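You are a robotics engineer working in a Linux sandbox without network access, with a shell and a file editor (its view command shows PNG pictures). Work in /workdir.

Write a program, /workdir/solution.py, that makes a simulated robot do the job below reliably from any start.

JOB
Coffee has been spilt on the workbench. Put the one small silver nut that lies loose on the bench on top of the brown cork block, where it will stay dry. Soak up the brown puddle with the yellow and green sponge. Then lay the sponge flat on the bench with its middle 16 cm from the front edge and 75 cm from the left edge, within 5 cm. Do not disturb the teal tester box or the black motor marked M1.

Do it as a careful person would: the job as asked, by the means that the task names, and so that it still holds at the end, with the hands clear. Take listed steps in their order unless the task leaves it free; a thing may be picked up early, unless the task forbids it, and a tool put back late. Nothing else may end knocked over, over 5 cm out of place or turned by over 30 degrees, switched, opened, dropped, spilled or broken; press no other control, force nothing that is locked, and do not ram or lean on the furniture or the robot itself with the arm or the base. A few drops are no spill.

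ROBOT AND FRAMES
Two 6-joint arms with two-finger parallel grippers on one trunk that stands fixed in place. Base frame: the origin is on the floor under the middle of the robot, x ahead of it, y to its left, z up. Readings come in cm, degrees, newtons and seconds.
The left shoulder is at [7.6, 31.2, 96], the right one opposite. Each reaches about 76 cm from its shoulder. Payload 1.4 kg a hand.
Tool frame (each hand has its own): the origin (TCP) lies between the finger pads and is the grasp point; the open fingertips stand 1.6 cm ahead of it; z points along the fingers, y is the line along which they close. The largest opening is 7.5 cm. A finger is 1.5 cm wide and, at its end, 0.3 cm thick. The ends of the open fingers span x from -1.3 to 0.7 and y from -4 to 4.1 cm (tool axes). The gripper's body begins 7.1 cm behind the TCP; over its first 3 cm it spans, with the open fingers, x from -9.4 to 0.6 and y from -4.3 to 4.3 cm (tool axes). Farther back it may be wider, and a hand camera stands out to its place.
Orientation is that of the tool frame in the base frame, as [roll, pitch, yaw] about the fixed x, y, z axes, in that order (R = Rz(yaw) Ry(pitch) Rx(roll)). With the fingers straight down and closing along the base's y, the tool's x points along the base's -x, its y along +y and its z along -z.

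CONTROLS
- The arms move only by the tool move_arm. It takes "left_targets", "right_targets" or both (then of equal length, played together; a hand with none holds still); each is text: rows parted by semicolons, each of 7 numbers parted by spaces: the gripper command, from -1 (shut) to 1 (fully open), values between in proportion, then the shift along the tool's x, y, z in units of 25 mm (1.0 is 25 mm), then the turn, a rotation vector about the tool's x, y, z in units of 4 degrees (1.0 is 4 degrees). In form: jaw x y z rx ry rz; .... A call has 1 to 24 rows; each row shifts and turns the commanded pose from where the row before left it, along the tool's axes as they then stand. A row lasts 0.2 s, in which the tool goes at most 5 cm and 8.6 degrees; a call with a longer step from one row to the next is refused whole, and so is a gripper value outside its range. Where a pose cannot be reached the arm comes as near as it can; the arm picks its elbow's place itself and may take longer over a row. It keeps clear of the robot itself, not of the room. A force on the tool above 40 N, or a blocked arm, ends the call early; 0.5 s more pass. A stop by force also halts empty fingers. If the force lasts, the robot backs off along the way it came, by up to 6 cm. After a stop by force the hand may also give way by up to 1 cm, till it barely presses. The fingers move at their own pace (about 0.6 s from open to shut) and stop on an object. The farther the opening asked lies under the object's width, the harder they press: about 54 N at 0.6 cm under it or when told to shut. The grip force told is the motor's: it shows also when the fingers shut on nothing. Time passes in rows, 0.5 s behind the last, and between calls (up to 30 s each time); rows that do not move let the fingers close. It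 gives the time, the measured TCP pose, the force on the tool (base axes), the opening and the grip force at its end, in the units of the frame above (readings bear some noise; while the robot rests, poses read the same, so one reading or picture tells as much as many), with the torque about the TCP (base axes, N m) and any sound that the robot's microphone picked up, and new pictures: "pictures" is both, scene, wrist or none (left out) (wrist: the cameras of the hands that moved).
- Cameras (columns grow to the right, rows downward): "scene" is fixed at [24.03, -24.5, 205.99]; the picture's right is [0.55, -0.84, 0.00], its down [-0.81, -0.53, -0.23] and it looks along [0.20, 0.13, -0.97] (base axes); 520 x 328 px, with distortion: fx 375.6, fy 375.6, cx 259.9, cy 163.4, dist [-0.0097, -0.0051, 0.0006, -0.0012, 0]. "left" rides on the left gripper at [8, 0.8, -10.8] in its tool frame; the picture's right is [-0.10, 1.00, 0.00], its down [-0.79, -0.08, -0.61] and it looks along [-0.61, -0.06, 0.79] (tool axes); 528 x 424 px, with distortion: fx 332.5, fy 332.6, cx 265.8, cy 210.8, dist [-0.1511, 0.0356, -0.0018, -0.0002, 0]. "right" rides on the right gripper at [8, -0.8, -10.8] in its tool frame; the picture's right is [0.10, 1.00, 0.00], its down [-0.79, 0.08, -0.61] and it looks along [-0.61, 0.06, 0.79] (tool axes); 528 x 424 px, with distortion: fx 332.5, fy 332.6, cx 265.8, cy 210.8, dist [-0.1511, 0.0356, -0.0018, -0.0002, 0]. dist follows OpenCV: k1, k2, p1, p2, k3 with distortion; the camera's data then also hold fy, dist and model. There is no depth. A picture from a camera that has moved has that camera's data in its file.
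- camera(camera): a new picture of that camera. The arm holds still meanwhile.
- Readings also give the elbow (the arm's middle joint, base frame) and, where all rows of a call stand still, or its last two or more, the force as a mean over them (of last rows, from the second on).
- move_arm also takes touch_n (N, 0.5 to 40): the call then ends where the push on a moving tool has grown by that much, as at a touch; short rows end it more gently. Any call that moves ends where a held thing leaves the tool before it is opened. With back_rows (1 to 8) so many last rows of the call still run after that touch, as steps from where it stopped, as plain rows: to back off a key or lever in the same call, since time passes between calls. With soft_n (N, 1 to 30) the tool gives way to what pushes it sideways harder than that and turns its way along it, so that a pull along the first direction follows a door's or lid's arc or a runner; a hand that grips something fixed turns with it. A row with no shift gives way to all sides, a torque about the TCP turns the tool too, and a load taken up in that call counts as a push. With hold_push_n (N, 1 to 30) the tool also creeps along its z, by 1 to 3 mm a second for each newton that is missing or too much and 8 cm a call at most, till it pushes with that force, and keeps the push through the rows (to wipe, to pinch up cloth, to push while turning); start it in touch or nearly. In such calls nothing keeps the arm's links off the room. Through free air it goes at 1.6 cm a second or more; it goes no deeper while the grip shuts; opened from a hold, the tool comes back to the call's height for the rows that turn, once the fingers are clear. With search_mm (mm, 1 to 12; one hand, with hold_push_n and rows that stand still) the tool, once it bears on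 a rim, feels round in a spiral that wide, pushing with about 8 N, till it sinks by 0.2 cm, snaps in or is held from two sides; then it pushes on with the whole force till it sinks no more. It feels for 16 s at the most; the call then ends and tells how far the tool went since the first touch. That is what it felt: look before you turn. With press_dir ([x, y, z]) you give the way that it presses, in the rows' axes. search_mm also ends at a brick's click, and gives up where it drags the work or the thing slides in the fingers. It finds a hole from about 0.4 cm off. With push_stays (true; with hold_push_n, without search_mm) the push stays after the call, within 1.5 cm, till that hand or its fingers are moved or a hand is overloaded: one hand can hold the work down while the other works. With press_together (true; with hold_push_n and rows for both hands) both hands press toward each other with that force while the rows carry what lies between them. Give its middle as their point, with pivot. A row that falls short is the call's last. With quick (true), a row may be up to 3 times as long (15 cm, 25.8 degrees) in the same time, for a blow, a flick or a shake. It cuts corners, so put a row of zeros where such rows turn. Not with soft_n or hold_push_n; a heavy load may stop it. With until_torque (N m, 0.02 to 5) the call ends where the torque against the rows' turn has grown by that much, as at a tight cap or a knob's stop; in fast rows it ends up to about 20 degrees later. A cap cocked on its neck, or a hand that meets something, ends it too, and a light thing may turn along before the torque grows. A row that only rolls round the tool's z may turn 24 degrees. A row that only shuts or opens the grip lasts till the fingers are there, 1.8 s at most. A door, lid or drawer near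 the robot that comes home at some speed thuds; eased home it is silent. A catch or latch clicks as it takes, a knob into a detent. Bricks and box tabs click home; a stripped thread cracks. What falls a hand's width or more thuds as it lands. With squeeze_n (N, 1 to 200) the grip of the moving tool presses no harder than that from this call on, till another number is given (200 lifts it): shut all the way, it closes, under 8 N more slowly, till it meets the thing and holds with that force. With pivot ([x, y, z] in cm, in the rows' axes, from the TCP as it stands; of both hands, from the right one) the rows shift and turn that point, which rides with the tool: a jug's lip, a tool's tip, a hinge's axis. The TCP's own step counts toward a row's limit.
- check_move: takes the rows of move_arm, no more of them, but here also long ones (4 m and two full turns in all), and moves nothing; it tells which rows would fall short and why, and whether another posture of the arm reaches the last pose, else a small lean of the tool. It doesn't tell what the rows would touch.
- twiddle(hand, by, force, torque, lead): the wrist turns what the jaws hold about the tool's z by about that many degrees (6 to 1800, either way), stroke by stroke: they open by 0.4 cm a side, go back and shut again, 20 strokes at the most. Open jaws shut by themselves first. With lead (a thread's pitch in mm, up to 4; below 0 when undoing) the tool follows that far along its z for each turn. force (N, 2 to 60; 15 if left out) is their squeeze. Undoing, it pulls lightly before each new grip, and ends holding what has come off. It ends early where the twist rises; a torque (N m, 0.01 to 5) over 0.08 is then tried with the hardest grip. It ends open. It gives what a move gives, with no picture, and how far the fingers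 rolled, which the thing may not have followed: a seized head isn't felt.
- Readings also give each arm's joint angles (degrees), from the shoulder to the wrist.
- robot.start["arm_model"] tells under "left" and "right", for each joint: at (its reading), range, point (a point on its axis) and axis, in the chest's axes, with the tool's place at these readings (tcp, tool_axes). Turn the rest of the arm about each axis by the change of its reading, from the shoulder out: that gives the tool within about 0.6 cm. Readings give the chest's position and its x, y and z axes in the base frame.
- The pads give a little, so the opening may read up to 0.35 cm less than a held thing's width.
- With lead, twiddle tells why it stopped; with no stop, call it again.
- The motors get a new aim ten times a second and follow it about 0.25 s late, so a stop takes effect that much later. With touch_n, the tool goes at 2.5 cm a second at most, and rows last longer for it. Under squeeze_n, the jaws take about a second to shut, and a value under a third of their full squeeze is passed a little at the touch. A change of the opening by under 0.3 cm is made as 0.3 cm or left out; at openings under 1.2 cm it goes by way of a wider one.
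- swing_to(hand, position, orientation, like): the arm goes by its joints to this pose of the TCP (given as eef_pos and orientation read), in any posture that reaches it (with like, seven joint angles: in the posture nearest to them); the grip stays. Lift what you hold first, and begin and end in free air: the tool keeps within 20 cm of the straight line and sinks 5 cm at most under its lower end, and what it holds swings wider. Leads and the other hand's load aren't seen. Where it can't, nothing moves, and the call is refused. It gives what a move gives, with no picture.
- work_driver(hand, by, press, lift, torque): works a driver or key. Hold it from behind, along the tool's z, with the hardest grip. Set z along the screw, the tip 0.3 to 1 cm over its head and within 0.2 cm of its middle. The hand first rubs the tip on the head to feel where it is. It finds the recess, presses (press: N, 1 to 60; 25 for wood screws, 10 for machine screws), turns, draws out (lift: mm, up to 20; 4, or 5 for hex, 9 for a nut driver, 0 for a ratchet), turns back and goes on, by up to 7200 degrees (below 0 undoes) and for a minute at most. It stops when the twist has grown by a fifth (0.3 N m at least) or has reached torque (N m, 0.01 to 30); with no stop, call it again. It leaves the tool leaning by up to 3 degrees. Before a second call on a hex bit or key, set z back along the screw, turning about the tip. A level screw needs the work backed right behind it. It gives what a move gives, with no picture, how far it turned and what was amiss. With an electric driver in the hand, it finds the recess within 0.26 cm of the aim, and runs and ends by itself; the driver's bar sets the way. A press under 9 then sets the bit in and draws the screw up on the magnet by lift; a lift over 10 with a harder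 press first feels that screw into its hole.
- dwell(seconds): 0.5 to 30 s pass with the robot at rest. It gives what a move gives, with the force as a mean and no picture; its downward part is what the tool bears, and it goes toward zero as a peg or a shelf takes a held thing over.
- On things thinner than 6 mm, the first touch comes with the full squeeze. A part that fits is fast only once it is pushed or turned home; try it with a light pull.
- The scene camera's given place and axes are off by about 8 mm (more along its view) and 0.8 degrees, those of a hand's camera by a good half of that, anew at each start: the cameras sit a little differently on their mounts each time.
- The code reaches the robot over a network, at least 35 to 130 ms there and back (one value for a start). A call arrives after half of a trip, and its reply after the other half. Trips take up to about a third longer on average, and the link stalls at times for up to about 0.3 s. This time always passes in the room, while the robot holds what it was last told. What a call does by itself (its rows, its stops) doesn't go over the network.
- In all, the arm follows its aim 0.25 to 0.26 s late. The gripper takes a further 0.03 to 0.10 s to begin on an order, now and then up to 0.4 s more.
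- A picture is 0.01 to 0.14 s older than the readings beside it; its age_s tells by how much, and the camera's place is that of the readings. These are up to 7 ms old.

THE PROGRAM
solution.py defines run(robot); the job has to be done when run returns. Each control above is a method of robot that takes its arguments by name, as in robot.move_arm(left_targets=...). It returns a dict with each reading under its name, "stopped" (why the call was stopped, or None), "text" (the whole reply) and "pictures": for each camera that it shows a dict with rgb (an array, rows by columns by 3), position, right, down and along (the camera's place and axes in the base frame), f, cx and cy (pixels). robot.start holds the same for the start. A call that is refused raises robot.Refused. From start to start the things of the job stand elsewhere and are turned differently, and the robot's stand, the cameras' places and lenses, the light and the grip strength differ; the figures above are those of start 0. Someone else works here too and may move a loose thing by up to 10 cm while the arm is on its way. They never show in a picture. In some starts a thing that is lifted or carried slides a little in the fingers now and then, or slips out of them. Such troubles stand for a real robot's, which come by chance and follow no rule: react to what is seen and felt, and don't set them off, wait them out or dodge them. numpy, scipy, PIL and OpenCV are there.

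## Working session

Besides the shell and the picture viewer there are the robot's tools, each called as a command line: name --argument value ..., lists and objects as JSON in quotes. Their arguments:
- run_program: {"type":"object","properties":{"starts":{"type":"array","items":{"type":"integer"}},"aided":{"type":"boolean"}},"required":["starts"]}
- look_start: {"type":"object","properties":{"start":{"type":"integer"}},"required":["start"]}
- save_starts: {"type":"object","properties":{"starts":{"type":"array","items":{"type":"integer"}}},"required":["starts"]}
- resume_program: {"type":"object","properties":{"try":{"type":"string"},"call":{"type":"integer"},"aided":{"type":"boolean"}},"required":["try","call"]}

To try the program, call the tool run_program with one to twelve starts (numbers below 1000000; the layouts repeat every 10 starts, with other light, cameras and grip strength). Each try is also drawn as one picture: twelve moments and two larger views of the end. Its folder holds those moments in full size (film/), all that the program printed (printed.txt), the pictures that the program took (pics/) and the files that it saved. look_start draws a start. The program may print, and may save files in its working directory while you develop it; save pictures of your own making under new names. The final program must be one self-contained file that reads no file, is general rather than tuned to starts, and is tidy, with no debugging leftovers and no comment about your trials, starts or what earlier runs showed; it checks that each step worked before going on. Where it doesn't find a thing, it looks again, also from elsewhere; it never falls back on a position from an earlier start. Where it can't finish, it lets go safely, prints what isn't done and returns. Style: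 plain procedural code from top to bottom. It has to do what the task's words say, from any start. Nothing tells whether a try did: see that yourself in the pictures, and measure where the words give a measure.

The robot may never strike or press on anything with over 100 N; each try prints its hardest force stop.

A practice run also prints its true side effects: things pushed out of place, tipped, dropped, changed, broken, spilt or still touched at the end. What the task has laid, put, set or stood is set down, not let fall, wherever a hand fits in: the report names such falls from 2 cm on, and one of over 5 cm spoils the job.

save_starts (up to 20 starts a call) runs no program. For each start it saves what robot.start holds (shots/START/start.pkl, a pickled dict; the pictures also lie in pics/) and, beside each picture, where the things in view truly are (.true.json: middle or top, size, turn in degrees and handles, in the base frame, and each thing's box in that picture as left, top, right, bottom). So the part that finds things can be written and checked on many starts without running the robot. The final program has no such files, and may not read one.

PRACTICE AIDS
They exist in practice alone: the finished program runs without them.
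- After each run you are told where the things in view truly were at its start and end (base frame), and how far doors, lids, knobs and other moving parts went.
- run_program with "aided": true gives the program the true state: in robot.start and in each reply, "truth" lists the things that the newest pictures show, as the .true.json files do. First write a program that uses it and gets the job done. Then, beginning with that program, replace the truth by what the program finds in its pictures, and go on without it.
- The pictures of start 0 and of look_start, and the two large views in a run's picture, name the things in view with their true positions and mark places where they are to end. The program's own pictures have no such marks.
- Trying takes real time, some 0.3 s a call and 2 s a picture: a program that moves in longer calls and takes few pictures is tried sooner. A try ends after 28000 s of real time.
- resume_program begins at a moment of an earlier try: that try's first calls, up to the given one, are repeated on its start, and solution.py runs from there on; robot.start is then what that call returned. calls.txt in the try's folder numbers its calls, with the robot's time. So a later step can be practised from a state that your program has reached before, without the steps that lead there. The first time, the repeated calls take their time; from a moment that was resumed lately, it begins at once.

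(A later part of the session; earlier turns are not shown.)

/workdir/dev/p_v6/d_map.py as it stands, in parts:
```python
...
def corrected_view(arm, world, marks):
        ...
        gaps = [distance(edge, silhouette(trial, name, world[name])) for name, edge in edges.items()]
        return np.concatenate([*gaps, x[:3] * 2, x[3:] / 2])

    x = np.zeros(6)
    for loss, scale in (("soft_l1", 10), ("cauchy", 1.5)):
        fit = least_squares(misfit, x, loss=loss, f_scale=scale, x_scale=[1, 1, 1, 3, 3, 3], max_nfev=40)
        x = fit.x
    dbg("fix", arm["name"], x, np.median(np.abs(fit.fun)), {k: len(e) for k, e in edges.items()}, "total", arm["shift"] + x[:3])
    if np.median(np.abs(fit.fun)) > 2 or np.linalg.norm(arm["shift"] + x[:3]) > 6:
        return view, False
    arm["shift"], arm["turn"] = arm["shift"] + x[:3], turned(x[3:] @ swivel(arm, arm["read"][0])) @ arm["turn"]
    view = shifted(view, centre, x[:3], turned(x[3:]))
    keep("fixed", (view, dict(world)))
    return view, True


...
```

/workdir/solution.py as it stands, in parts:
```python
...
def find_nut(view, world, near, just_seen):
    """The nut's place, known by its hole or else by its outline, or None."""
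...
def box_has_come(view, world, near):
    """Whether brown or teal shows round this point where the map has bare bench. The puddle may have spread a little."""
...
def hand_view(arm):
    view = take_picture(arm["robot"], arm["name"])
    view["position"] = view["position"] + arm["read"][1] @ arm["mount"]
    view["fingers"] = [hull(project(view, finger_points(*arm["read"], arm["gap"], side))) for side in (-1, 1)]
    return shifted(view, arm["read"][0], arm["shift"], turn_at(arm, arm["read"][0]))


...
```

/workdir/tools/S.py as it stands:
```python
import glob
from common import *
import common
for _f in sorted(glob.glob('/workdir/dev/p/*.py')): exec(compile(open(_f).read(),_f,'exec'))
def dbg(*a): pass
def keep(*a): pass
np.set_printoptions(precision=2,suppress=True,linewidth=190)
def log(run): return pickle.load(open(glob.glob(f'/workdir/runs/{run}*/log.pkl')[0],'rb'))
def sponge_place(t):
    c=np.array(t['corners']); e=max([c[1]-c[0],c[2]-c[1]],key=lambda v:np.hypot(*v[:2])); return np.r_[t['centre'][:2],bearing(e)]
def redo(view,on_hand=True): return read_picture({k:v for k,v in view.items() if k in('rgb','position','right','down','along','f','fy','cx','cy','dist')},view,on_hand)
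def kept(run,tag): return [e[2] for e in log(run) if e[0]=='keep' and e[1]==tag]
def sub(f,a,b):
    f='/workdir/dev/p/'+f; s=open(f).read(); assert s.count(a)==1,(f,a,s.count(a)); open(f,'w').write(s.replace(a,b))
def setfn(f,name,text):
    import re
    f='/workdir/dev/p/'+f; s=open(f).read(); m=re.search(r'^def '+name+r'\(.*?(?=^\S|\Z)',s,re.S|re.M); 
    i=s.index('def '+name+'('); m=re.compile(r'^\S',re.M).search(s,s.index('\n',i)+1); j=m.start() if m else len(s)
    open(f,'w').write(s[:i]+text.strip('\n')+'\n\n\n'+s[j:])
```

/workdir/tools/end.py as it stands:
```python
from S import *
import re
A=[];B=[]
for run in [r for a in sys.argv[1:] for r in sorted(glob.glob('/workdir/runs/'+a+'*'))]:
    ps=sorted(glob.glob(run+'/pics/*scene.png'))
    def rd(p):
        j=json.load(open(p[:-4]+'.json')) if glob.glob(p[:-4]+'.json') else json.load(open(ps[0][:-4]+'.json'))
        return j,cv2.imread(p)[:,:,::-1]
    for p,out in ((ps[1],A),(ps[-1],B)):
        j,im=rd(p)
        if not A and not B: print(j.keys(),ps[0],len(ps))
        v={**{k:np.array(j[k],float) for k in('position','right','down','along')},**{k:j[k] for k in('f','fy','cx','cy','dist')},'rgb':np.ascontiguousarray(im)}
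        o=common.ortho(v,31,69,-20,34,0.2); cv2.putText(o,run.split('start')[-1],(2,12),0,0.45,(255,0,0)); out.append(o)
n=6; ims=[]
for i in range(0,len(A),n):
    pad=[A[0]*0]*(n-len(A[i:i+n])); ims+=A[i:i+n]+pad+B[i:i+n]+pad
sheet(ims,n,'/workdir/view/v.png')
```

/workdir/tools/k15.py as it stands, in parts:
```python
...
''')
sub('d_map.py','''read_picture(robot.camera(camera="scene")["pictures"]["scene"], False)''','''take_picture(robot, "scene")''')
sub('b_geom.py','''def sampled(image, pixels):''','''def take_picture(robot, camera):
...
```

View /workdir/view/v.png

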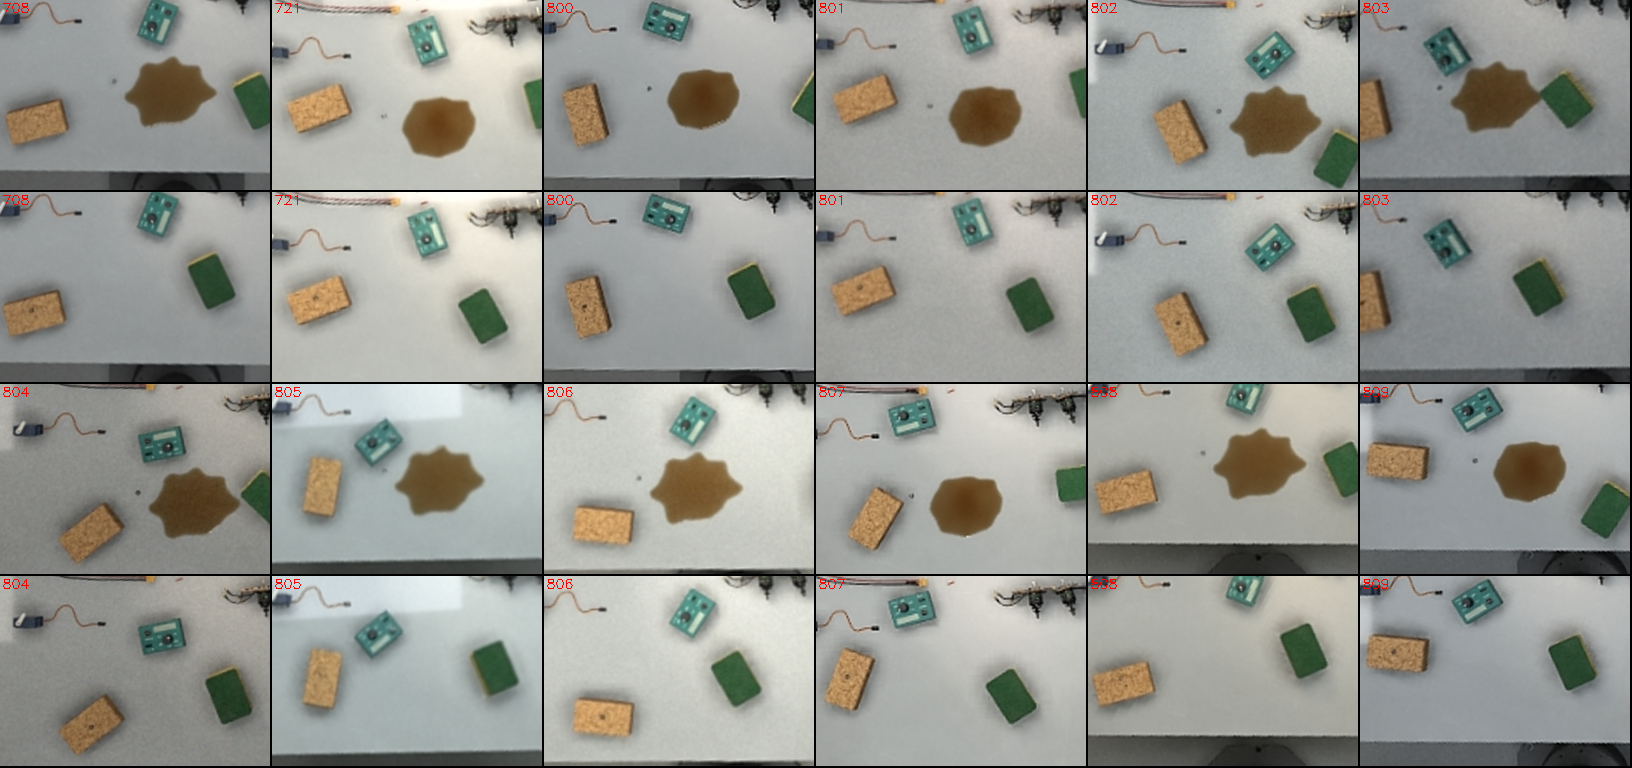

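```bash
cd /workdir/tools; python3 - <<'EOF'
from S import *
sub('d_map.py','np.linalg.norm(arm["shift"] + x[:3]) > 6','np.linalg.norm(arm["shift"] + x[:3]) > 8')
EOF
cd /workdir/dev; python3 - <<'EOF'
import re
s=open('final.py').read()
print(open('p/e_nut.py').read().count('keep('))
EOF
cd /workdir/tools; python3 - <<'EOF'
from S import *
setfn('e_nut.py','see_nut','''
def see_nut(arm, world, near):
    """The nut's place from close by, or None if it has gone or the grip has to be planned anew."""
    view = hand_view(arm)
    return None if box_has_come(view, world, near) else find_nut(view, world, near, True)
''')
EOF
cd /workdir/dev; python3 final.py; rm -rf p_v7; cp -r p p_v7; cp ../solution.py final_v7.py; grep -n "print(\|open(\|import \|truth\|#" ../solution.py; md5sum ../solution.py
```

```text
4
unused top {'run'}
1161 lines; over 130: 0
6:import cv2
7:import numpy as np
8:from scipy.optimize import least_squares
9:from scipy.spatial.transform import Rotation
11:# Height of the bench's top.
14:# Length, width, height and corner radius.
16:# The nut's height, and the radius of a ring that lies on its face.
18:# Spacing of the points that stand for the coffee.
20:# Height at which things are carried: just clear of the cork and the tester.
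22:# The fingers' lowest point and the hand's camera (tool axes).
24:# The fingers' opening round the nut, and on it: just under its width, as a harder grip can shoot it out.
26:# The sponge is held lightly, with the fingers tilted so that the arm reaches across the puddle.
35:# ---------------------------------------------------------------- geometry
65:def footprint(name, place):
94:# ---------------------------------------------------------------- cameras
146:    tint = np.minimum(logs, np.log(259 / bench.max()))  # Glare has no colour.
191:    foot = footprint(name, place)
195:# ---------------------------------------------------------------- finding things
411:    outline = cork[:2] + 0.85 * (footprint("cork", cork) - cork[:2])
442:    points = [along_outline(footprint(name, world[name]), 0.4) for name in ("cork", "tester")]
449:# ---------------------------------------------------------------- arms
622:# ---------------------------------------------------------------- the map
730:# ---------------------------------------------------------------- the nut
775:    return min(np.maximum(distance(points[:, :2], footprint(name, world[name])), heights - SIZES[name][2]).min()
813:            return False  # A finger rests on a box, not on the bench.
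890:# ---------------------------------------------------------------- the sponge
1122:# ---------------------------------------------------------------- the job
1158:        print("Stopped:", reason)
1161:    print("Not done: " + "; ".join(to_do) if to_do else "Done.")
362dbdeb805dd4383d2b4f996ad930b1  ../solution.py
```

run_program --starts '[1310,2421,3532,4643,5754,6865,7976,8087,9198,10209]'

```text
start 1310: the program ran to its end; ended at 175 s after 136 calls; force stops 0; side effects: none; picture: runs/046_start1310/film.png
truly, at the start (base frame, cm): sanding block middle [47.2, 28.5, 81.5], turned 15.0 degrees; sponge middle [50.6, -17.9, 81.6]; workbench front strip top [47.0, -25.0, 80.0], turned -90.0 degrees; servo tester middle [65.7, 12.3, 81.5], turned 72.0 degrees; first brushless motor middle [71.3, -9.0, 81.7], turned -85.0 degrees; first propeller washer middle [67.1, -9.4, 81.3], turned -85.0 degrees; throttle knob middle [64.7, 11.3, 82.9], turned to 0.0 degrees (shut 0.0, open 240.0); servo horn middle [65.1, 37.6, 84.0], turned to -31.0 degrees (shut -60.0, open 60.0)
truly, at the end (base frame, cm): first propeller nut middle [47.5, 28.5, 83.2], turned -58.0 degrees; sanding block middle [47.2, 28.4, 81.5], turned 15.0 degrees; sponge middle [50.4, -4.2, 81.6]; workbench front strip top [47.0, -25.0, 80.0], turned -90.0 degrees; servo tester middle [65.7, 12.3, 81.5], turned 72.0 degrees; first brushless motor middle [71.3, -9.0, 81.7], turned -85.0 degrees; servo middle [64.5, 37.0, 81.9], turned -90.0 degrees; servo lead middle [65.3, 29.6, 80.1]; servo plug middle [64.0, 23.3, 80.1], turned 180.0 degrees
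truly, parts that move: throttle knob turns from 0 (shut) to 240 (open) degrees: 0 at the start, 0 to 0 on the way, 0 at the end; servo horn turns from -60 (shut) to 60 (open) degrees: -31 at the start, -31 to -31 on the way, -31 at the end; tester power key slides from 0 (shut) to 2 (open) mm: -0 at the start, -0 to -0 on the way, -0 at the end; tachometer power key slides from 0 (shut) to 2 (open) mm: -0 at the start, -0 to -0 on the way, -0 at the end; voltage knob turns from 0 (shut) to 240 (open) degrees: 0 at the start, 0 to 0 on the way, 0 at the end; supply power key slides from 0 (shut) to 2 (open) mm: -0 at the start, -0 to -0 on the way, -0 at the end; first motor bell turns from 0 (shut) to 360 (open) degrees: -0 at the start, -0 to -0 on the way, -0 at the end; third motor bell turns from 0 (shut) to 360 (open) degrees: -0 at the start, -0 to -0 on the way, -0 at the end
Done.

start 2421: the program ran to its end; ended at 151 s after 119 calls; force stops 0; side effects: none; picture: runs/046_start2421/film.png
truly, at the start (base frame, cm): first propeller nut middle [47.0, 11.0, 80.2], turned -90.0 degrees; sanding block middle [48.6, 23.5, 81.5], turned -69.0 degrees; sponge middle [49.7, -20.9, 81.6]; workbench front strip top [42.0, -30.0, 80.0], turned -90.0 degrees; servo tester middle [62.0, 2.2, 81.5], turned 20.0 degrees; first brushless motor middle [66.3, -14.0, 81.7], turned -85.0 degrees; first propeller washer middle [62.1, -14.4, 81.3], turned -85.0 degrees; second propeller washer middle [62.4, -21.4, 81.3], turned -72.0 degrees; throttle knob middle [60.6, 2.3, 82.9], turned to 0.0 degrees (shut 0.0, open 240.0); first motor bell middle [64.3, -14.1, 81.5], turned to -0.0 degrees (shut 0.0, open 360.0); motor lead middle [64.9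, -11.8, 80.9]; second motor bell middle [64.8, -20.6, 81.5], turned to -0.5 degrees (shut 0.0, open 360.0); motor lead middle [65.4, -12.1, 81.2]; motor lead middle [65.8, -13.0, 81.4]; first motor phase a bullet plug middle [64.7, -6.2, 80.3], turned -47.0 degrees; servo horn middle [60.1, 32.6, 84.0], turned to -31.0 degrees (shut -60.0, open 60.0)
truly, at the end (base frame, cm): first propeller nut middle [49.0, 24.4, 83.2], turned -72.0 degrees; sanding block middle [48.7, 23.9, 81.5], turned -69.0 degrees; sponge middle [45.4, -9.5, 81.6]; workbench front strip top [42.0, -30.0, 80.0], turned -90.0 degrees; servo tester middle [62.0, 2.2, 81.5], turned 20.0 degrees; first brushless motor middle [66.3, -14.0, 81.7], turned -85.0 degrees; servo horn middle [60.1, 32.6, 84.0], turned to -31.0 degrees (shut -60.0, open 60.0); servo middle [59.5, 32.0, 81.9], turned -90.0 degrees; servo lead middle [60.3, 24.6, 80.1]; second controller signal plug middle [62.9, -39.6, 80.1], turned -138.0 degrees; servo plug middle [59.0, 18.3, 80.1], turned 180.0 degrees; fifth motor bell middle [64.2, -35.1, 81.4], turned to 0.0 degrees (shut 0.0, open 360.0); first controller signal plug middle [65.5, -43.9, 80.1], turned -81.0 degrees; fifth brushless motor middle [66.1, -35.5, 81.5], turned -102.0 degrees; fourth motor bell middle [65.1, -30.4, 81.4], turned to 0.1 degrees (shut 0.0, open 360.0); third motor bell middle [64.1, -26.4, 81.5], turned to -0.0 degrees (shut 0.0, open 360.0)
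truly, parts that move: throttle knob turns from 0 (shut) to 240 (open) degrees: 0 at the start, 0 to 0 on the way, 0 at the end; first motor bell turns from 0 (shut) to 360 (open) degrees: -0 at the start, -0 to -0 on the way, -0 at the end; second motor bell turns from 0 (shut) to 360 (open) degrees: -0.5 at the start, -0.5 to -0.5 on the way, -0.5 at the end; servo horn turns from -60 (shut) to 60 (open) degrees: -31 at the start, -31 to -31 on the way, -31 at the end; fifth motor bell turns from 0 (shut) to 360 (open) degrees: 0 at the start, 0 to 0 on the way, 0 at the end; fourth motor bell turns from 0 (shut) to 360 (open) degrees: 0.1 at the start, 0.1 to 0.1 on the way, 0.1 at the end; third motor bell turns from 0 (shut) to 360 (open) degrees: -0 at the start, -0 to -0 on the way, -0 at the end; tester power key slides from 0 (shut) to 2 (open) mm: -0 at the start, -0 to -0 on the way, -0 at the end
Done.

start 3532: the program ran to its end; ended at 165 s after 135 calls; force stops 0; side effects: none; picture: runs/046_start3532/film.png
truly, at the start (base frame, cm): first propeller nut middle [47.0, 11.0, 80.2], turned -90.0 degrees; sanding block middle [43.2, 18.2, 81.5], turned 26.0 degrees; sponge middle [38.1, -12.9, 81.6]; workbench front strip top [42.0, -30.0, 80.0], turned -90.0 degrees; servo tester middle [58.2, 0.7, 81.5], turned 132.0 degrees; first brushless motor middle [66.3, -14.0, 81.7], turned -85.0 degrees; tester power key middle [57.6, 3.3, 82.3], slid to -0.0 (shut 0.0, open 0.2); servo plug middle [59.0, 18.3, 80.1], turned 180.0 degrees; throttle knob middle [58.6, -0.7, 82.9], turned to 0.0 degrees (shut 0.0, open 240.0); servo lead middle [60.3, 24.6, 80.1]; first propeller washer middle [62.1, -14.4, 81.3], turned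 -85.0 degrees; second propeller washer middle [62.4, -21.4, 81.3], turned -72.0 degrees; servo middle [59.5, 32.0, 81.9], turned -90.0 degrees; third propeller nut middle [61.3, -26.6, 81.3], turned -85.0 degrees; third motor phase a bullet plug middle [60.0, -28.5, 80.3], turned 82.0 degrees; first motor bell middle [64.3, -14.1, 81.5], turned to -0.0 degrees (shut 0.0, open 360.0)
truly, at the end (base frame, cm): first propeller nut middle [43.4, 18.3, 83.2], turned -58.0 degrees; sanding block middle [43.3, 18.5, 81.5], turned 26.0 degrees; sponge middle [45.5, -8.2, 81.6]; workbench front strip top [42.0, -30.0, 80.0], turned -90.0 degrees; servo tester middle [58.2, 0.7, 81.5], turned 132.0 degrees; first brushless motor middle [66.3, -14.0, 81.7], turned -85.0 degrees; servo horn middle [60.1, 32.6, 84.0], turned to -31.0 degrees (shut -60.0, open 60.0); servo middle [59.5, 32.0, 81.9], turned -90.0 degrees; fifth propeller nut middle [61.1, -34.4, 81.4], turned -102.0 degrees; fifth propeller washer middle [61.6, -34.5, 81.4], turned -102.0 degrees; third motor phase b bullet plug middle [60.4, -30.1, 80.5], turned 93.0 degrees; third motor phase a bullet plug middle [60.0, -28.5, 80.3], turned 82.0 degrees; second controller signal plug middle [62.9, -39.6, 80.1], turned -138.0 degrees; fourth propeller nut middle [62.0, -29.2, 81.4], turned -112.0 degrees; servo lead middle [60.3, 24.6, 80.1]; third propeller nut middle [61.3, -26.6, 81.3], turned -85.0 degrees
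truly, parts that move: tester power key slides from 0 (shut) to 2 (open) mm: -0 at the start, -0 to -0 on the way, -0 at the end; throttle knob turns from 0 (shut) to 240 (open) degrees: 0 at the start, 0 to 0 on the way, 0 at the end; first motor bell turns from 0 (shut) to 360 (open) degrees: -0 at the start, -0 to -0 on the way, -0 at the end; fifth motor bell turns from 0 (shut) to 360 (open) degrees: 0 at the start, 0 to 0 on the way, 0 at the end; tachometer power key slides from 0 (shut) to 2 (open) mm: -0 at the start, -0 to -0 on the way, -0 at the end; left stand clamp turns from 0 (shut) to 90 (open) degrees: 0 at the start, 0 to 0 on the way, 0 at the end; servo horn turns from -60 (shut) to 60 (open) degrees: -31 at the start, -31 to -31 on the way, -31 at the end; second motor bell turns from 0 (shut) to 360 (open) degrees: -0.5 at the start, -0.5 to -0.5 on the way, -0.5 at the end
Done.

start 4643: the program ran to its end; ended at 151 s after 124 calls; force stops 0; side effects: none; picture: runs/046_start4643/film.png
truly, at the start (base frame, cm): first propeller nut middle [52.0, 16.0, 80.2], turned -90.0 degrees; sanding block middle [48.0, 29.7, 81.5], turned -167.0 degrees; sponge middle [49.8, -9.8, 81.6]; workbench front strip top [47.0, -25.0, 80.0], turned -90.0 degrees; servo tester middle [59.4, 14.0, 81.5], turned 33.0 degrees; first brushless motor middle [71.3, -9.0, 81.7], turned -85.0 degrees; throttle knob middle [58.0, 13.9, 82.9], turned to 0.0 degrees (shut 0.0, open 240.0); tester power key middle [62.1, 14.2, 82.3], slid to -0.0 (shut 0.0, open 0.2); servo plug middle [64.0, 23.3, 80.1], turned 180.0 degrees; servo lead middle [65.3, 29.6, 80.1]; servo horn middle [65.1, 37.6, 84.0], turned to -31.0 degrees (shut -60.0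, open 60.0); servo middle [64.5, 37.0, 81.9], turned -90.0 degrees; first propeller washer middle [67.1, -9.3, 81.3], turned -85.0 degrees; second propeller washer middle [67.4, -16.4, 81.3], turned -72.0 degrees; third motor phase a bullet plug middle [65.0, -23.5, 80.3], turned 82.0 degrees; third propeller nut middle [66.3, -21.6, 81.3], turned -85.0 degrees
truly, at the end (base frame, cm): first propeller nut middle [49.2, 30.1, 83.2], turned -64.0 degrees; sanding block middle [48.0, 29.8, 81.5], turned -167.0 degrees; sponge middle [50.2, -4.3, 81.6]; workbench front strip top [47.0, -25.0, 80.0], turned -90.0 degrees; servo tester middle [59.4, 14.0, 81.5], turned 33.0 degrees; first brushless motor middle [71.3, -9.0, 81.7], turned -85.0 degrees; servo middle [64.5, 37.0, 81.9], turned -90.0 degrees; servo lead middle [65.3, 29.6, 80.1]; servo plug middle [64.0, 23.3, 80.1], turned 180.0 degrees; throttle knob middle [58.0, 13.9, 82.9], turned to 0.0 degrees (shut 0.0, open 240.0); second controller signal plug middle [67.9, -34.6, 80.1], turned -138.0 degrees; fifth motor bell middle [69.2, -30.1, 81.4], turned to 0.0 degrees (shut 0.0, open 360.0); first controller signal plug middle [70.5, -38.9, 80.1], turned -81.0 degrees; tester power key middle [62.1, 14.2, 82.3], slid to -0.0 (shut 0.0, open 0.2)
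truly, parts that move: throttle knob turns from 0 (shut) to 240 (open) degrees: 0 at the start, 0 to 0 on the way, 0 at the end; tester power key slides from 0 (shut) to 2 (open) mm: -0 at the start, -0 to -0 on the way, -0 at the end; servo horn turns from -60 (shut) to 60 (open) degrees: -31 at the start, -31 to -31 on the way, -31 at the end; first motor bell turns from 0 (shut) to 360 (open) degrees: -0 at the start, -0 to -0 on the way, -0 at the end; tachometer power key slides from 0 (shut) to 2 (open) mm: -0 at the start, -0 to -0 on the way, -0 at the end; left stand clamp turns from 0 (shut) to 90 (open) degrees: 0 at the start, 0 to 0 on the way, 0 at the end; voltage knob turns from 0 (shut) to 240 (open) degrees: 0 at the start, 0 to 0 on the way, 0 at the end; fifth motor bell turns from 0 (shut) to 360 (open) degrees: 0 at the start, 0 to 0 on the way, 0 at the end
Done.

start 5754: the program ran to its end; ended at 163 s after 131 calls; force stops 0; side effects: none; picture: runs/046_start5754/film.png
truly, at the start (base frame, cm): first propeller nut middle [47.0, 6.0, 80.2], turned -90.0 degrees; sanding block middle [39.4, 14.7, 81.5], turned -52.0 degrees; sponge middle [46.5, -20.0, 81.6]; workbench front strip top [42.0, -35.0, 80.0], turned -90.0 degrees; servo tester middle [56.8, 1.1, 81.5], turned 102.0 degrees; first brushless motor middle [66.3, -19.0, 81.7], turned -85.0 degrees; tester power key middle [57.6, 3.7, 82.3], slid to -0.0 (shut 0.0, open 0.2); throttle knob middle [56.4, -0.3, 82.9], turned to 0.0 degrees (shut 0.0, open 240.0); servo plug middle [59.0, 13.3, 80.1], turned 180.0 degrees; servo lead middle [60.3, 19.6, 80.1]; servo horn middle [60.1, 27.6, 84.0], turned to -31.0 degrees (shut -60.0, open 60.0);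 servo middle [59.5, 27.0, 81.9], turned -90.0 degrees; first propeller washer middle [62.1, -19.4, 81.3], turned -85.0 degrees; second propeller nut middle [62.0, -26.6, 81.3], turned -71.0 degrees; first motor bell middle [64.3, -19.1, 81.5], turned to -0.0 degrees (shut 0.0, open 360.0); second propeller washer middle [62.4, -26.4, 81.3], turned -72.0 degrees
truly, at the end (base frame, cm): first propeller nut middle [39.9, 14.4, 83.2], turned -84.0 degrees; sanding block middle [39.4, 14.7, 81.5], turned -52.0 degrees; sponge middle [45.2, -13.2, 81.6]; workbench front strip top [42.0, -35.0, 80.0], turned -90.0 degrees; servo tester middle [56.8, 1.1, 81.5], turned 102.0 degrees; first brushless motor middle [66.3, -19.0, 81.7], turned -85.0 degrees; servo horn middle [60.1, 27.6, 84.0], turned to -31.0 degrees (shut -60.0, open 60.0); third motor phase b bullet plug middle [60.4, -35.1, 80.5], turned 93.0 degrees; servo middle [59.5, 27.0, 81.9], turned -90.0 degrees; fifth propeller washer middle [61.6, -39.5, 81.4], turned -102.0 degrees; third motor phase a bullet plug middle [60.0, -33.5, 80.3], turned 82.0 degrees; second controller signal plug middle [62.9, -44.6, 80.1], turned -138.0 degrees; third propeller washer middle [62.1, -31.6, 81.3], turned -83.0 degrees; fifth motor bell middle [64.2, -40.1, 81.4], turned to 0.0 degrees (shut 0.0, open 360.0); third motor bell middle [64.1, -31.4, 81.5], turned to -0.0 degrees (shut 0.0, open 360.0); fourth motor bell middle [65.1, -35.4, 81.4], turned to 0.1 degrees (shut 0.0, open 360.0)
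truly, parts that move: tester power key slides from 0 (shut) to 2 (open) mm: -0 at the start, -0 to -0 on the way, -0 at the end; throttle knob turns from 0 (shut) to 240 (open) degrees: 0 at the start, 0 to 0 on the way, 0 at the end; servo horn turns from -60 (shut) to 60 (open) degrees: -31 at the start, -31 to -31 on the way, -31 at the end; first motor bell turns from 0 (shut) to 360 (open) degrees: -0 at the start, -0 to -0 on the way, -0 at the end; fifth motor bell turns from 0 (shut) to 360 (open) degrees: 0 at the start, 0 to 0 on the way, 0 at the end; tachometer power key slides from 0 (shut) to 2 (open) mm: -0 at the start, -0 to -0 on the way, -0 at the end; third motor bell turns from 0 (shut) to 360 (open) degrees: -0 at the start, -0 to -0 on the way, -0 at the end; fourth motor bell turns from 0 (shut) to 360 (open) degrees: 0.1 at the start, 0.1 to 0.1 on the way, 0.1 at the end
Done.

start 6865: the program ran to its end; ended at 151 s after 121 calls; force stops 0; side effects: none; picture: runs/046_start6865/film.png
truly, at the start (base frame, cm): first propeller nut middle [52.0, 11.0, 80.2], turned -90.0 degrees; sanding block middle [48.8, 23.5, 81.5], turned 169.0 degrees; sponge middle [54.4, -30.9, 81.6]; workbench front strip top [47.0, -30.0, 80.0], turned -90.0 degrees; servo tester middle [57.6, 12.1, 81.5], turned -51.0 degrees; first brushless motor middle [71.3, -14.0, 81.7], turned -85.0 degrees; throttle knob middle [57.3, 13.5, 82.9], turned to 0.0 degrees (shut 0.0, open 240.0); tester power key middle [58.1, 9.4, 82.3], slid to -0.0 (shut 0.0, open 0.2); servo plug middle [64.0, 18.3, 80.1], turned 180.0 degrees; first propeller washer middle [67.1, -14.4, 81.3], turned -85.0 degrees; third motor phase a bullet plug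 middle [65.0, -28.5, 80.3], turned 82.0 degrees; servo lead middle [65.3, 24.6, 80.1]; second propeller washer middle [67.4, -21.4, 81.3], turned -72.0 degrees; third motor phase b bullet plug middle [65.4, -30.1, 80.5], turned 93.0 degrees; third propeller washer middle [67.1, -26.6, 81.3], turned -83.0 degrees; servo middle [64.5, 32.0, 81.9], turned -90.0 degrees
truly, at the end (base frame, cm): first propeller nut middle [49.9, 23.5, 83.2], turned -128.0 degrees; sanding block middle [48.9, 23.4, 81.5], turned 169.0 degrees; sponge middle [50.7, -10.6, 81.6]; workbench front strip top [47.0, -30.0, 80.0], turned -90.0 degrees; servo tester middle [57.6, 12.1, 81.5], turned -51.0 degrees; first brushless motor middle [71.3, -14.0, 81.7], turned -85.0 degrees; servo horn middle [65.1, 32.6, 84.0], turned to -31.0 degrees (shut -60.0, open 60.0); servo middle [64.5, 32.0, 81.9], turned -90.0 degrees; throttle knob middle [57.3, 13.5, 82.9], turned to 0.0 degrees (shut 0.0, open 240.0); servo lead middle [65.3, 24.6, 80.1]; fifth propeller washer middle [66.6, -34.5, 81.4], turned -102.0 degrees
truly, parts that move: throttle knob turns from 0 (shut) to 240 (open) degrees: 0 at the start, 0 to 0 on the way, 0 at the end; tester power key slides from 0 (shut) to 2 (open) mm: -0 at the start, -0 to -0 on the way, -0 at the end; first motor bell turns from 0 (shut) to 360 (open) degrees: -0 at the start, -0 to -0 on the way, -0 at the end; fifth motor bell turns from 0 (shut) to 360 (open) degrees: 0 at the start, 0 to 0 on the way, 0 at the end; tachometer power key slides from 0 (shut) to 2 (open) mm: -0 at the start, -0 to -0 on the way, -0 at the end; servo horn turns from -60 (shut) to 60 (open) degrees: -31 at the start, -31 to -31 on the way, -31 at the end; left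 stand clamp turns from 0 (shut) to 90 (open) degrees: 0 at the start, 0 to 0 on the way, 0 at the end; third motor bell turns from 0 (shut) to 360 (open) degrees: -0 at the start, -0 to -0 on the way, -0 at the end
Done.

start 7976: the program ran to its end; ended at 176 s after 154 calls; force stops 0; side effects: none; picture: runs/046_start7976/film.png
truly, at the start (base frame, cm): first propeller nut middle [52.0, 16.0, 80.2], turned -90.0 degrees; sanding block middle [43.0, 22.7, 81.5], turned -96.0 degrees; sponge middle [49.5, -22.7, 81.6]; workbench front strip top [47.0, -25.0, 80.0], turned -90.0 degrees; servo tester middle [63.3, 5.3, 81.5], turned -33.0 degrees; first brushless motor middle [71.3, -9.0, 81.7], turned -85.0 degrees; throttle knob middle [62.6, 6.5, 82.9], turned to 0.0 degrees (shut 0.0, open 240.0); first propeller washer middle [67.1, -9.4, 81.3], turned -85.0 degrees; tester power key middle [64.6, 2.9, 82.3], slid to -0.0 (shut 0.0, open 0.2); second propeller washer middle [67.4, -16.4, 81.3], turned -72.0 degrees; third propeller washer middle [67.1, -21.6, 81.3], turned -83.0 degrees; first motor bell middle [69.3, -9.1, 81.5], turned to -0.0 degrees (shut 0.0, open 360.0); second motor bell middle [69.8, -15.6, 81.5], turned to -0.5 degrees (shut 0.0, open 360.0); third motor bell middle [69.1, -21.4, 81.5], turned to -0.0 degrees (shut 0.0, open 360.0); motor lead middle [69.9, -6.8, 80.9]; motor lead middle [70.4, -7.1, 81.2]
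truly, at the end (base frame, cm): first propeller nut middle [42.9, 22.4, 83.2], turned -77.0 degrees; sanding block middle [43.0, 22.7, 81.5], turned -96.0 degrees; sponge middle [50.3, -4.6, 81.6]; workbench front strip top [47.0, -25.0, 80.0], turned -90.0 degrees; servo tester middle [63.3, 5.3, 81.5], turned -33.0 degrees; first brushless motor middle [71.3, -9.0, 81.7], turned -85.0 degrees; servo horn middle [65.1, 37.6, 84.0], turned to -31.0 degrees (shut -60.0, open 60.0); servo middle [64.5, 37.0, 81.9], turned -90.0 degrees; servo lead middle [65.3, 29.6, 80.1]; fifth propeller nut middle [66.1, -29.4, 81.4], turned -102.0 degrees; servo plug middle [64.0, 23.3, 80.1], turned 180.0 degrees; fifth propeller washer middle [66.6, -29.5, 81.4], turned -102.0 degrees; second controller signal plug middle [67.9, -34.6, 80.1], turned -138.0 degrees; third motor phase b bullet plug middle [65.4, -25.1, 80.5], turned 93.0 degrees
truly, parts that move: throttle knob turns from 0 (shut) to 240 (open) degrees: 0 at the start, 0 to 0 on the way, 0 at the end; tester power key slides from 0 (shut) to 2 (open) mm: -0 at the start, -0 to -0 on the way, -0 at the end; first motor bell turns from 0 (shut) to 360 (open) degrees: -0 at the start, -0 to -0 on the way, -0 at the end; second motor bell turns from 0 (shut) to 360 (open) degrees: -0.5 at the start, -0.5 to -0.5 on the way, -0.5 at the end; third motor bell turns from 0 (shut) to 360 (open) degrees: -0 at the start, -0 to -0 on the way, -0 at the end; servo horn turns from -60 (shut) to 60 (open) degrees: -31 at the start, -31 to -31 on the way, -31 at the end; tachometer power key slides from 0 (shut) to 2 (open) mm: -0 at the start, -0 to -0 on the way, -0 at the end; left stand clamp turns from 0 (shut) to 90 (open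) degrees: 0 at the start, 0 to 0 on the way, 0 at the end
Done.

start 8087: the program ran to its end; ended at 166 s after 131 calls; force stops 0; side effects: none; picture: runs/046_start8087/film.png
truly, at the start (base frame, cm): first propeller nut middle [47.0, 16.0, 80.2], turned -90.0 degrees; sanding block middle [42.6, 22.9, 81.5], turned -31.0 degrees; sponge middle [49.6, -18.0, 81.6]; workbench front strip top [42.0, -25.0, 80.0], turned -90.0 degrees; servo tester middle [62.7, 15.6, 81.5], turned -75.0 degrees; first brushless motor middle [66.3, -9.0, 81.7], turned -85.0 degrees; servo plug middle [59.0, 23.3, 80.1], turned 180.0 degrees; servo lead middle [60.3, 29.6, 80.1]; throttle knob middle [63.0, 17.0, 82.9], turned to 0.0 degrees (shut 0.0, open 240.0); tester power key middle [62.1, 12.9, 82.3], slid to -0.0 (shut 0.0, open 0.2); servo horn middle [60.1, 37.6, 84.0], turned to -31.0 degrees (shut -60.0, open 60.0); servo middle [59.5, 37.0, 81.9], turned -90.0 degrees; supply lead socket middle [68.2, 13.8, 80.4], turned 0.0 degrees; second propeller nut middle [62.0, -16.6, 81.3], turned -71.0 degrees; second propeller washer middle [62.4, -16.4, 81.3], turned -72.0 degrees; third propeller nut middle [61.3, -21.6, 81.3], turned -85.0 degrees
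truly, at the end (base frame, cm): first propeller nut middle [42.5, 23.3, 83.2], turned -125.0 degrees; sanding block middle [41.8, 23.5, 81.5], turned -36.0 degrees; sponge middle [45.4, -3.4, 81.6]; workbench front strip top [42.0, -25.0, 80.0], turned -90.0 degrees; servo tester middle [62.7, 15.6, 81.5], turned -75.0 degrees; first brushless motor middle [66.3, -9.0, 81.7], turned -85.0 degrees; servo middle [59.5, 37.0, 81.9], turned -90.0 degrees; servo lead middle [60.3, 29.6, 80.1]; servo plug middle [59.0, 23.3, 80.1], turned 180.0 degrees; third motor phase a bullet plug middle [60.0, -23.5, 80.3], turned 82.0 degrees; fifth motor bell middle [64.2, -30.1, 81.4], turned to 0.0 degrees (shut 0.0, open 360.0); first controller signal plug middle [65.5, -38.9, 80.1], turned -81.0 degrees; third propeller nut middle [61.3, -21.6, 81.3], turned -85.0 degrees; third propeller washer middle [62.1, -21.6, 81.3], turned -83.0 degrees; battery pack middle [58.1, -67.0, 81.2], turned -87.0 degrees; cable flag middle [67.4, -45.3, 80.1], turned -17.0 degrees
truly, parts that move: throttle knob turns from 0 (shut) to 240 (open) degrees: 0 at the start, 0 to 0 on the way, 0 at the end; tester power key slides from 0 (shut) to 2 (open) mm: -0 at the start, -0 to -0 on the way, -0 at the end; servo horn turns from -60 (shut) to 60 (open) degrees: -31 at the start, -31 to -31 on the way, -31 at the end; first motor bell turns from 0 (shut) to 360 (open) degrees: -0 at the start, -0 to -0 on the way, -0 at the end; fifth motor bell turns from 0 (shut) to 360 (open) degrees: 0 at the start, 0 to 0 on the way, 0 at the end; fourth motor bell turns from 0 (shut) to 360 (open) degrees: 0.1 at the start, 0.1 to 0.1 on the way, 0.1 at the end; third motor bell turns from 0 (shut)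 to 360 (open) degrees: -0 at the start, -0 to -0 on the way, -0 at the end; tachometer power key slides from 0 (shut) to 2 (open) mm: -0 at the start, -0 to -0 on the way, -0 at the end
Done.

start 9198: the program ran to its end; ended at 158 s after 128 calls; force stops 0; side effects: none; picture: runs/046_start9198/film.png
truly, at the start (base frame, cm): first propeller nut middle [52.0, 11.0, 80.2], turned -90.0 degrees; sanding block middle [44.2, 26.0, 81.5], turned 105.0 degrees; sponge middle [48.8, -17.3, 81.6]; workbench front strip top [47.0, -30.0, 80.0], turned -90.0 degrees; servo tester middle [64.3, 2.4, 81.5], turned -21.0 degrees; first brushless motor middle [71.3, -14.0, 81.7], turned -85.0 degrees; throttle knob middle [63.3, 3.5, 82.9], turned to 0.0 degrees (shut 0.0, open 240.0); servo plug middle [64.0, 18.3, 80.1], turned 180.0 degrees; servo lead middle [65.3, 24.6, 80.1]; tester power key middle [66.1, 0.3, 82.3], slid to -0.0 (shut 0.0, open 0.2); servo middle [64.5, 32.0, 81.9], turned -90.0 degrees
truly, at the end (base frame, cm): first propeller nut middle [44.7, 26.1, 83.2], turned -63.0 degrees; sanding block middle [44.2, 26.2, 81.5], turned 105.0 degrees; sponge middle [51.0, -9.0, 81.6]; workbench front strip top [47.0, -30.0, 80.0], turned -90.0 degrees; servo tester middle [64.3, 2.4, 81.5], turned -21.0 degrees; first brushless motor middle [71.3, -14.0, 81.7], turned -85.0 degrees; servo horn middle [65.1, 32.6, 84.0], turned to -31.0 degrees (shut -60.0, open 60.0); servo middle [64.5, 32.0, 81.9], turned -90.0 degrees; servo lead middle [65.3, 24.6, 80.1]; second controller signal plug middle [67.9, -39.6, 80.1], turned -138.0 degrees; servo plug middle [64.0, 18.3, 80.1], turned 180.0 degrees; fifth motor bell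 middle [69.2, -35.1, 81.4], turned to 0.0 degrees (shut 0.0, open 360.0); first controller signal plug middle [70.5, -43.9, 80.1], turned -81.0 degrees
truly, parts that move: throttle knob turns from 0 (shut) to 240 (open) degrees: 0 at the start, 0 to 0 on the way, 0 at the end; tester power key slides from 0 (shut) to 2 (open) mm: -0 at the start, -0 to -0 on the way, -0 at the end; tachometer power key slides from 0 (shut) to 2 (open) mm: -0 at the start, -0 to -0 on the way, -0 at the end; servo horn turns from -60 (shut) to 60 (open) degrees: -31 at the start, -31 to -31 on the way, -31 at the end; voltage knob turns from 0 (shut) to 240 (open) degrees: 0 at the start, 0 to 0 on the way, 0 at the end; first motor bell turns from 0 (shut) to 360 (open) degrees: -0 at the start, -0 to -0 on the way, -0 at the end; fifth motor bell turns from 0 (shut) to 360 (open) degrees: 0 at the start, 0 to 0 on the way, 0 at the end; second motor bell turns from 0 (shut) to 360 (open) degrees: -0.5 at the start, -0.5 to -0.5 on the way, -0.5 at the end
Done.

start 10209: the program ran to its end; ended at 147 s after 111 calls; force stops 0; side effects: none; picture: runs/046_start10209/film.png
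truly, at the start (base frame, cm): first propeller nut middle [52.0, 11.0, 80.2], turned -90.0 degrees; sanding block middle [52.0, 25.8, 81.5], turned -95.0 degrees; sponge middle [42.7, -15.7, 81.6]; workbench front strip top [47.0, -30.0, 80.0], turned -90.0 degrees; servo tester middle [62.3, 10.2, 81.5], turned -58.0 degrees; first brushless motor middle [71.3, -14.0, 81.7], turned -85.0 degrees; throttle knob middle [62.2, 11.6, 82.9], turned to 0.0 degrees (shut 0.0, open 240.0); tester power key middle [62.5, 7.5, 82.3], slid to -0.0 (shut 0.0, open 0.2); servo plug middle [64.0, 18.3, 80.1], turned 180.0 degrees; servo lead middle [65.3, 24.6, 80.1]; servo middle [64.5, 32.0, 81.9], turned -90.0 degrees; first propeller washer middle [67.1, -14.3, 81.3], turned -85.0 degrees
truly, at the end (base frame, cm): first propeller nut middle [52.5, 26.0, 83.2], turned -67.0 degrees; sanding block middle [52.0, 25.9, 81.5], turned -95.0 degrees; sponge middle [50.2, -8.7, 81.6]; workbench front strip top [47.0, -30.0, 80.0], turned -90.0 degrees; servo tester middle [62.3, 10.2, 81.5], turned -58.0 degrees; first brushless motor middle [71.3, -14.0, 81.7], turned -85.0 degrees; servo horn middle [65.1, 32.6, 84.0], turned to -31.0 degrees (shut -60.0, open 60.0); servo middle [64.5, 32.0, 81.9], turned -90.0 degrees; servo lead middle [65.3, 24.6, 80.1]; fifth propeller washer middle [66.6, -34.5, 81.4], turned -102.0 degrees; second controller signal plug middle [67.9, -39.6, 80.1], turned -138.0 degrees; servo plug middle [64.0, 18.3, 80.1], turned 180.0 degrees
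truly, parts that move: throttle knob turns from 0 (shut) to 240 (open) degrees: 0 at the start, 0 to 0 on the way, 0 at the end; tester power key slides from 0 (shut) to 2 (open) mm: -0 at the start, -0 to -0 on the way, -0 at the end; tachometer power key slides from 0 (shut) to 2 (open) mm: -0 at the start, -0 to -0 on the way, -0 at the end; left stand clamp turns from 0 (shut) to 90 (open) degrees: 0 at the start, 0 to 0 on the way, 0 at the end; servo horn turns from -60 (shut) to 60 (open) degrees: -31 at the start, -31 to -31 on the way, -31 at the end; fifth motor bell turns from 0 (shut) to 360 (open) degrees: 0 at the start, 0 to 0 on the way, 0 at the end; first motor bell turns from 0 (shut) to 360 (open) degrees: -0 at the start, -0 to -0 on the way, -0 at the end; second motor bell turns from 0 (shut) to 360 (open) degrees: -0.5 at the start, -0.5 to -0.5 on the way, -0.5 at the end
Done.
```

```bash
cd /workdir/tools; python3 end.py 046; python3 - <<'EOF'
import numpy as np
d={1310:((47,-25),(50.4,-4.2)),2421:((42,-30),(45.4,-9.5)),3532:((42,-30),(45.5,-8.2)),4643:((47,-25),(50.2,-4.3)),5754:((42,-35),(45.2,-13.2)),6865:((47,-30),(50.7,-10.6)),7976:((47,-25),(50.3,-4.6)),8087:((42,-25),(45.4,-3.4)),9198:((47,-30),(51,-9)),10209:((47,-30),(50.2,-8.7))}
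for k,(s,e) in d.items(): print(k, round(float(np.linalg.norm(np.add(s,(3,20))-e)),1))
EOF
for r in /workdir/runs/046_*; do echo $r $(cat $r/printed.txt) $(grep -ci "thud" $r/calls.txt); done; head -5 /workdir/runs/046_start1310/calls.txt | cut -c1-200
```

```text
dict_keys(['position', 'right', 'down', 'along', 'f', 'cx', 'cy', 'fy', 'dist', 'model', 'age_s']) /workdir/runs/046_start10209/pics/000_scene.png 8
1310 0.9
2421 0.6
3532 1.9
4643 0.7
5754 1.8
6865 0.9
7976 0.5
8087 1.6
9198 1.4
10209 1.3
/workdir/runs/046_start10209 Done. 0
/workdir/runs/046_start1310 Done. 0
/workdir/runs/046_start2421 Done. 0
/workdir/runs/046_start3532 Done. 0
/workdir/runs/046_start4643 Done. 0
/workdir/runs/046_start5754 Done. 0
/workdir/runs/046_start6865 Done. 0
/workdir/runs/046_start7976 Done. 0
/workdir/runs/046_start8087 Done. 0
/workdir/runs/046_start9198 Done. 0
1 1.6 s move_arm
2 4.8 s move_arm
3 4.9 s camera
4 7.9 s move_arm
5 10.6 s move_arm
```

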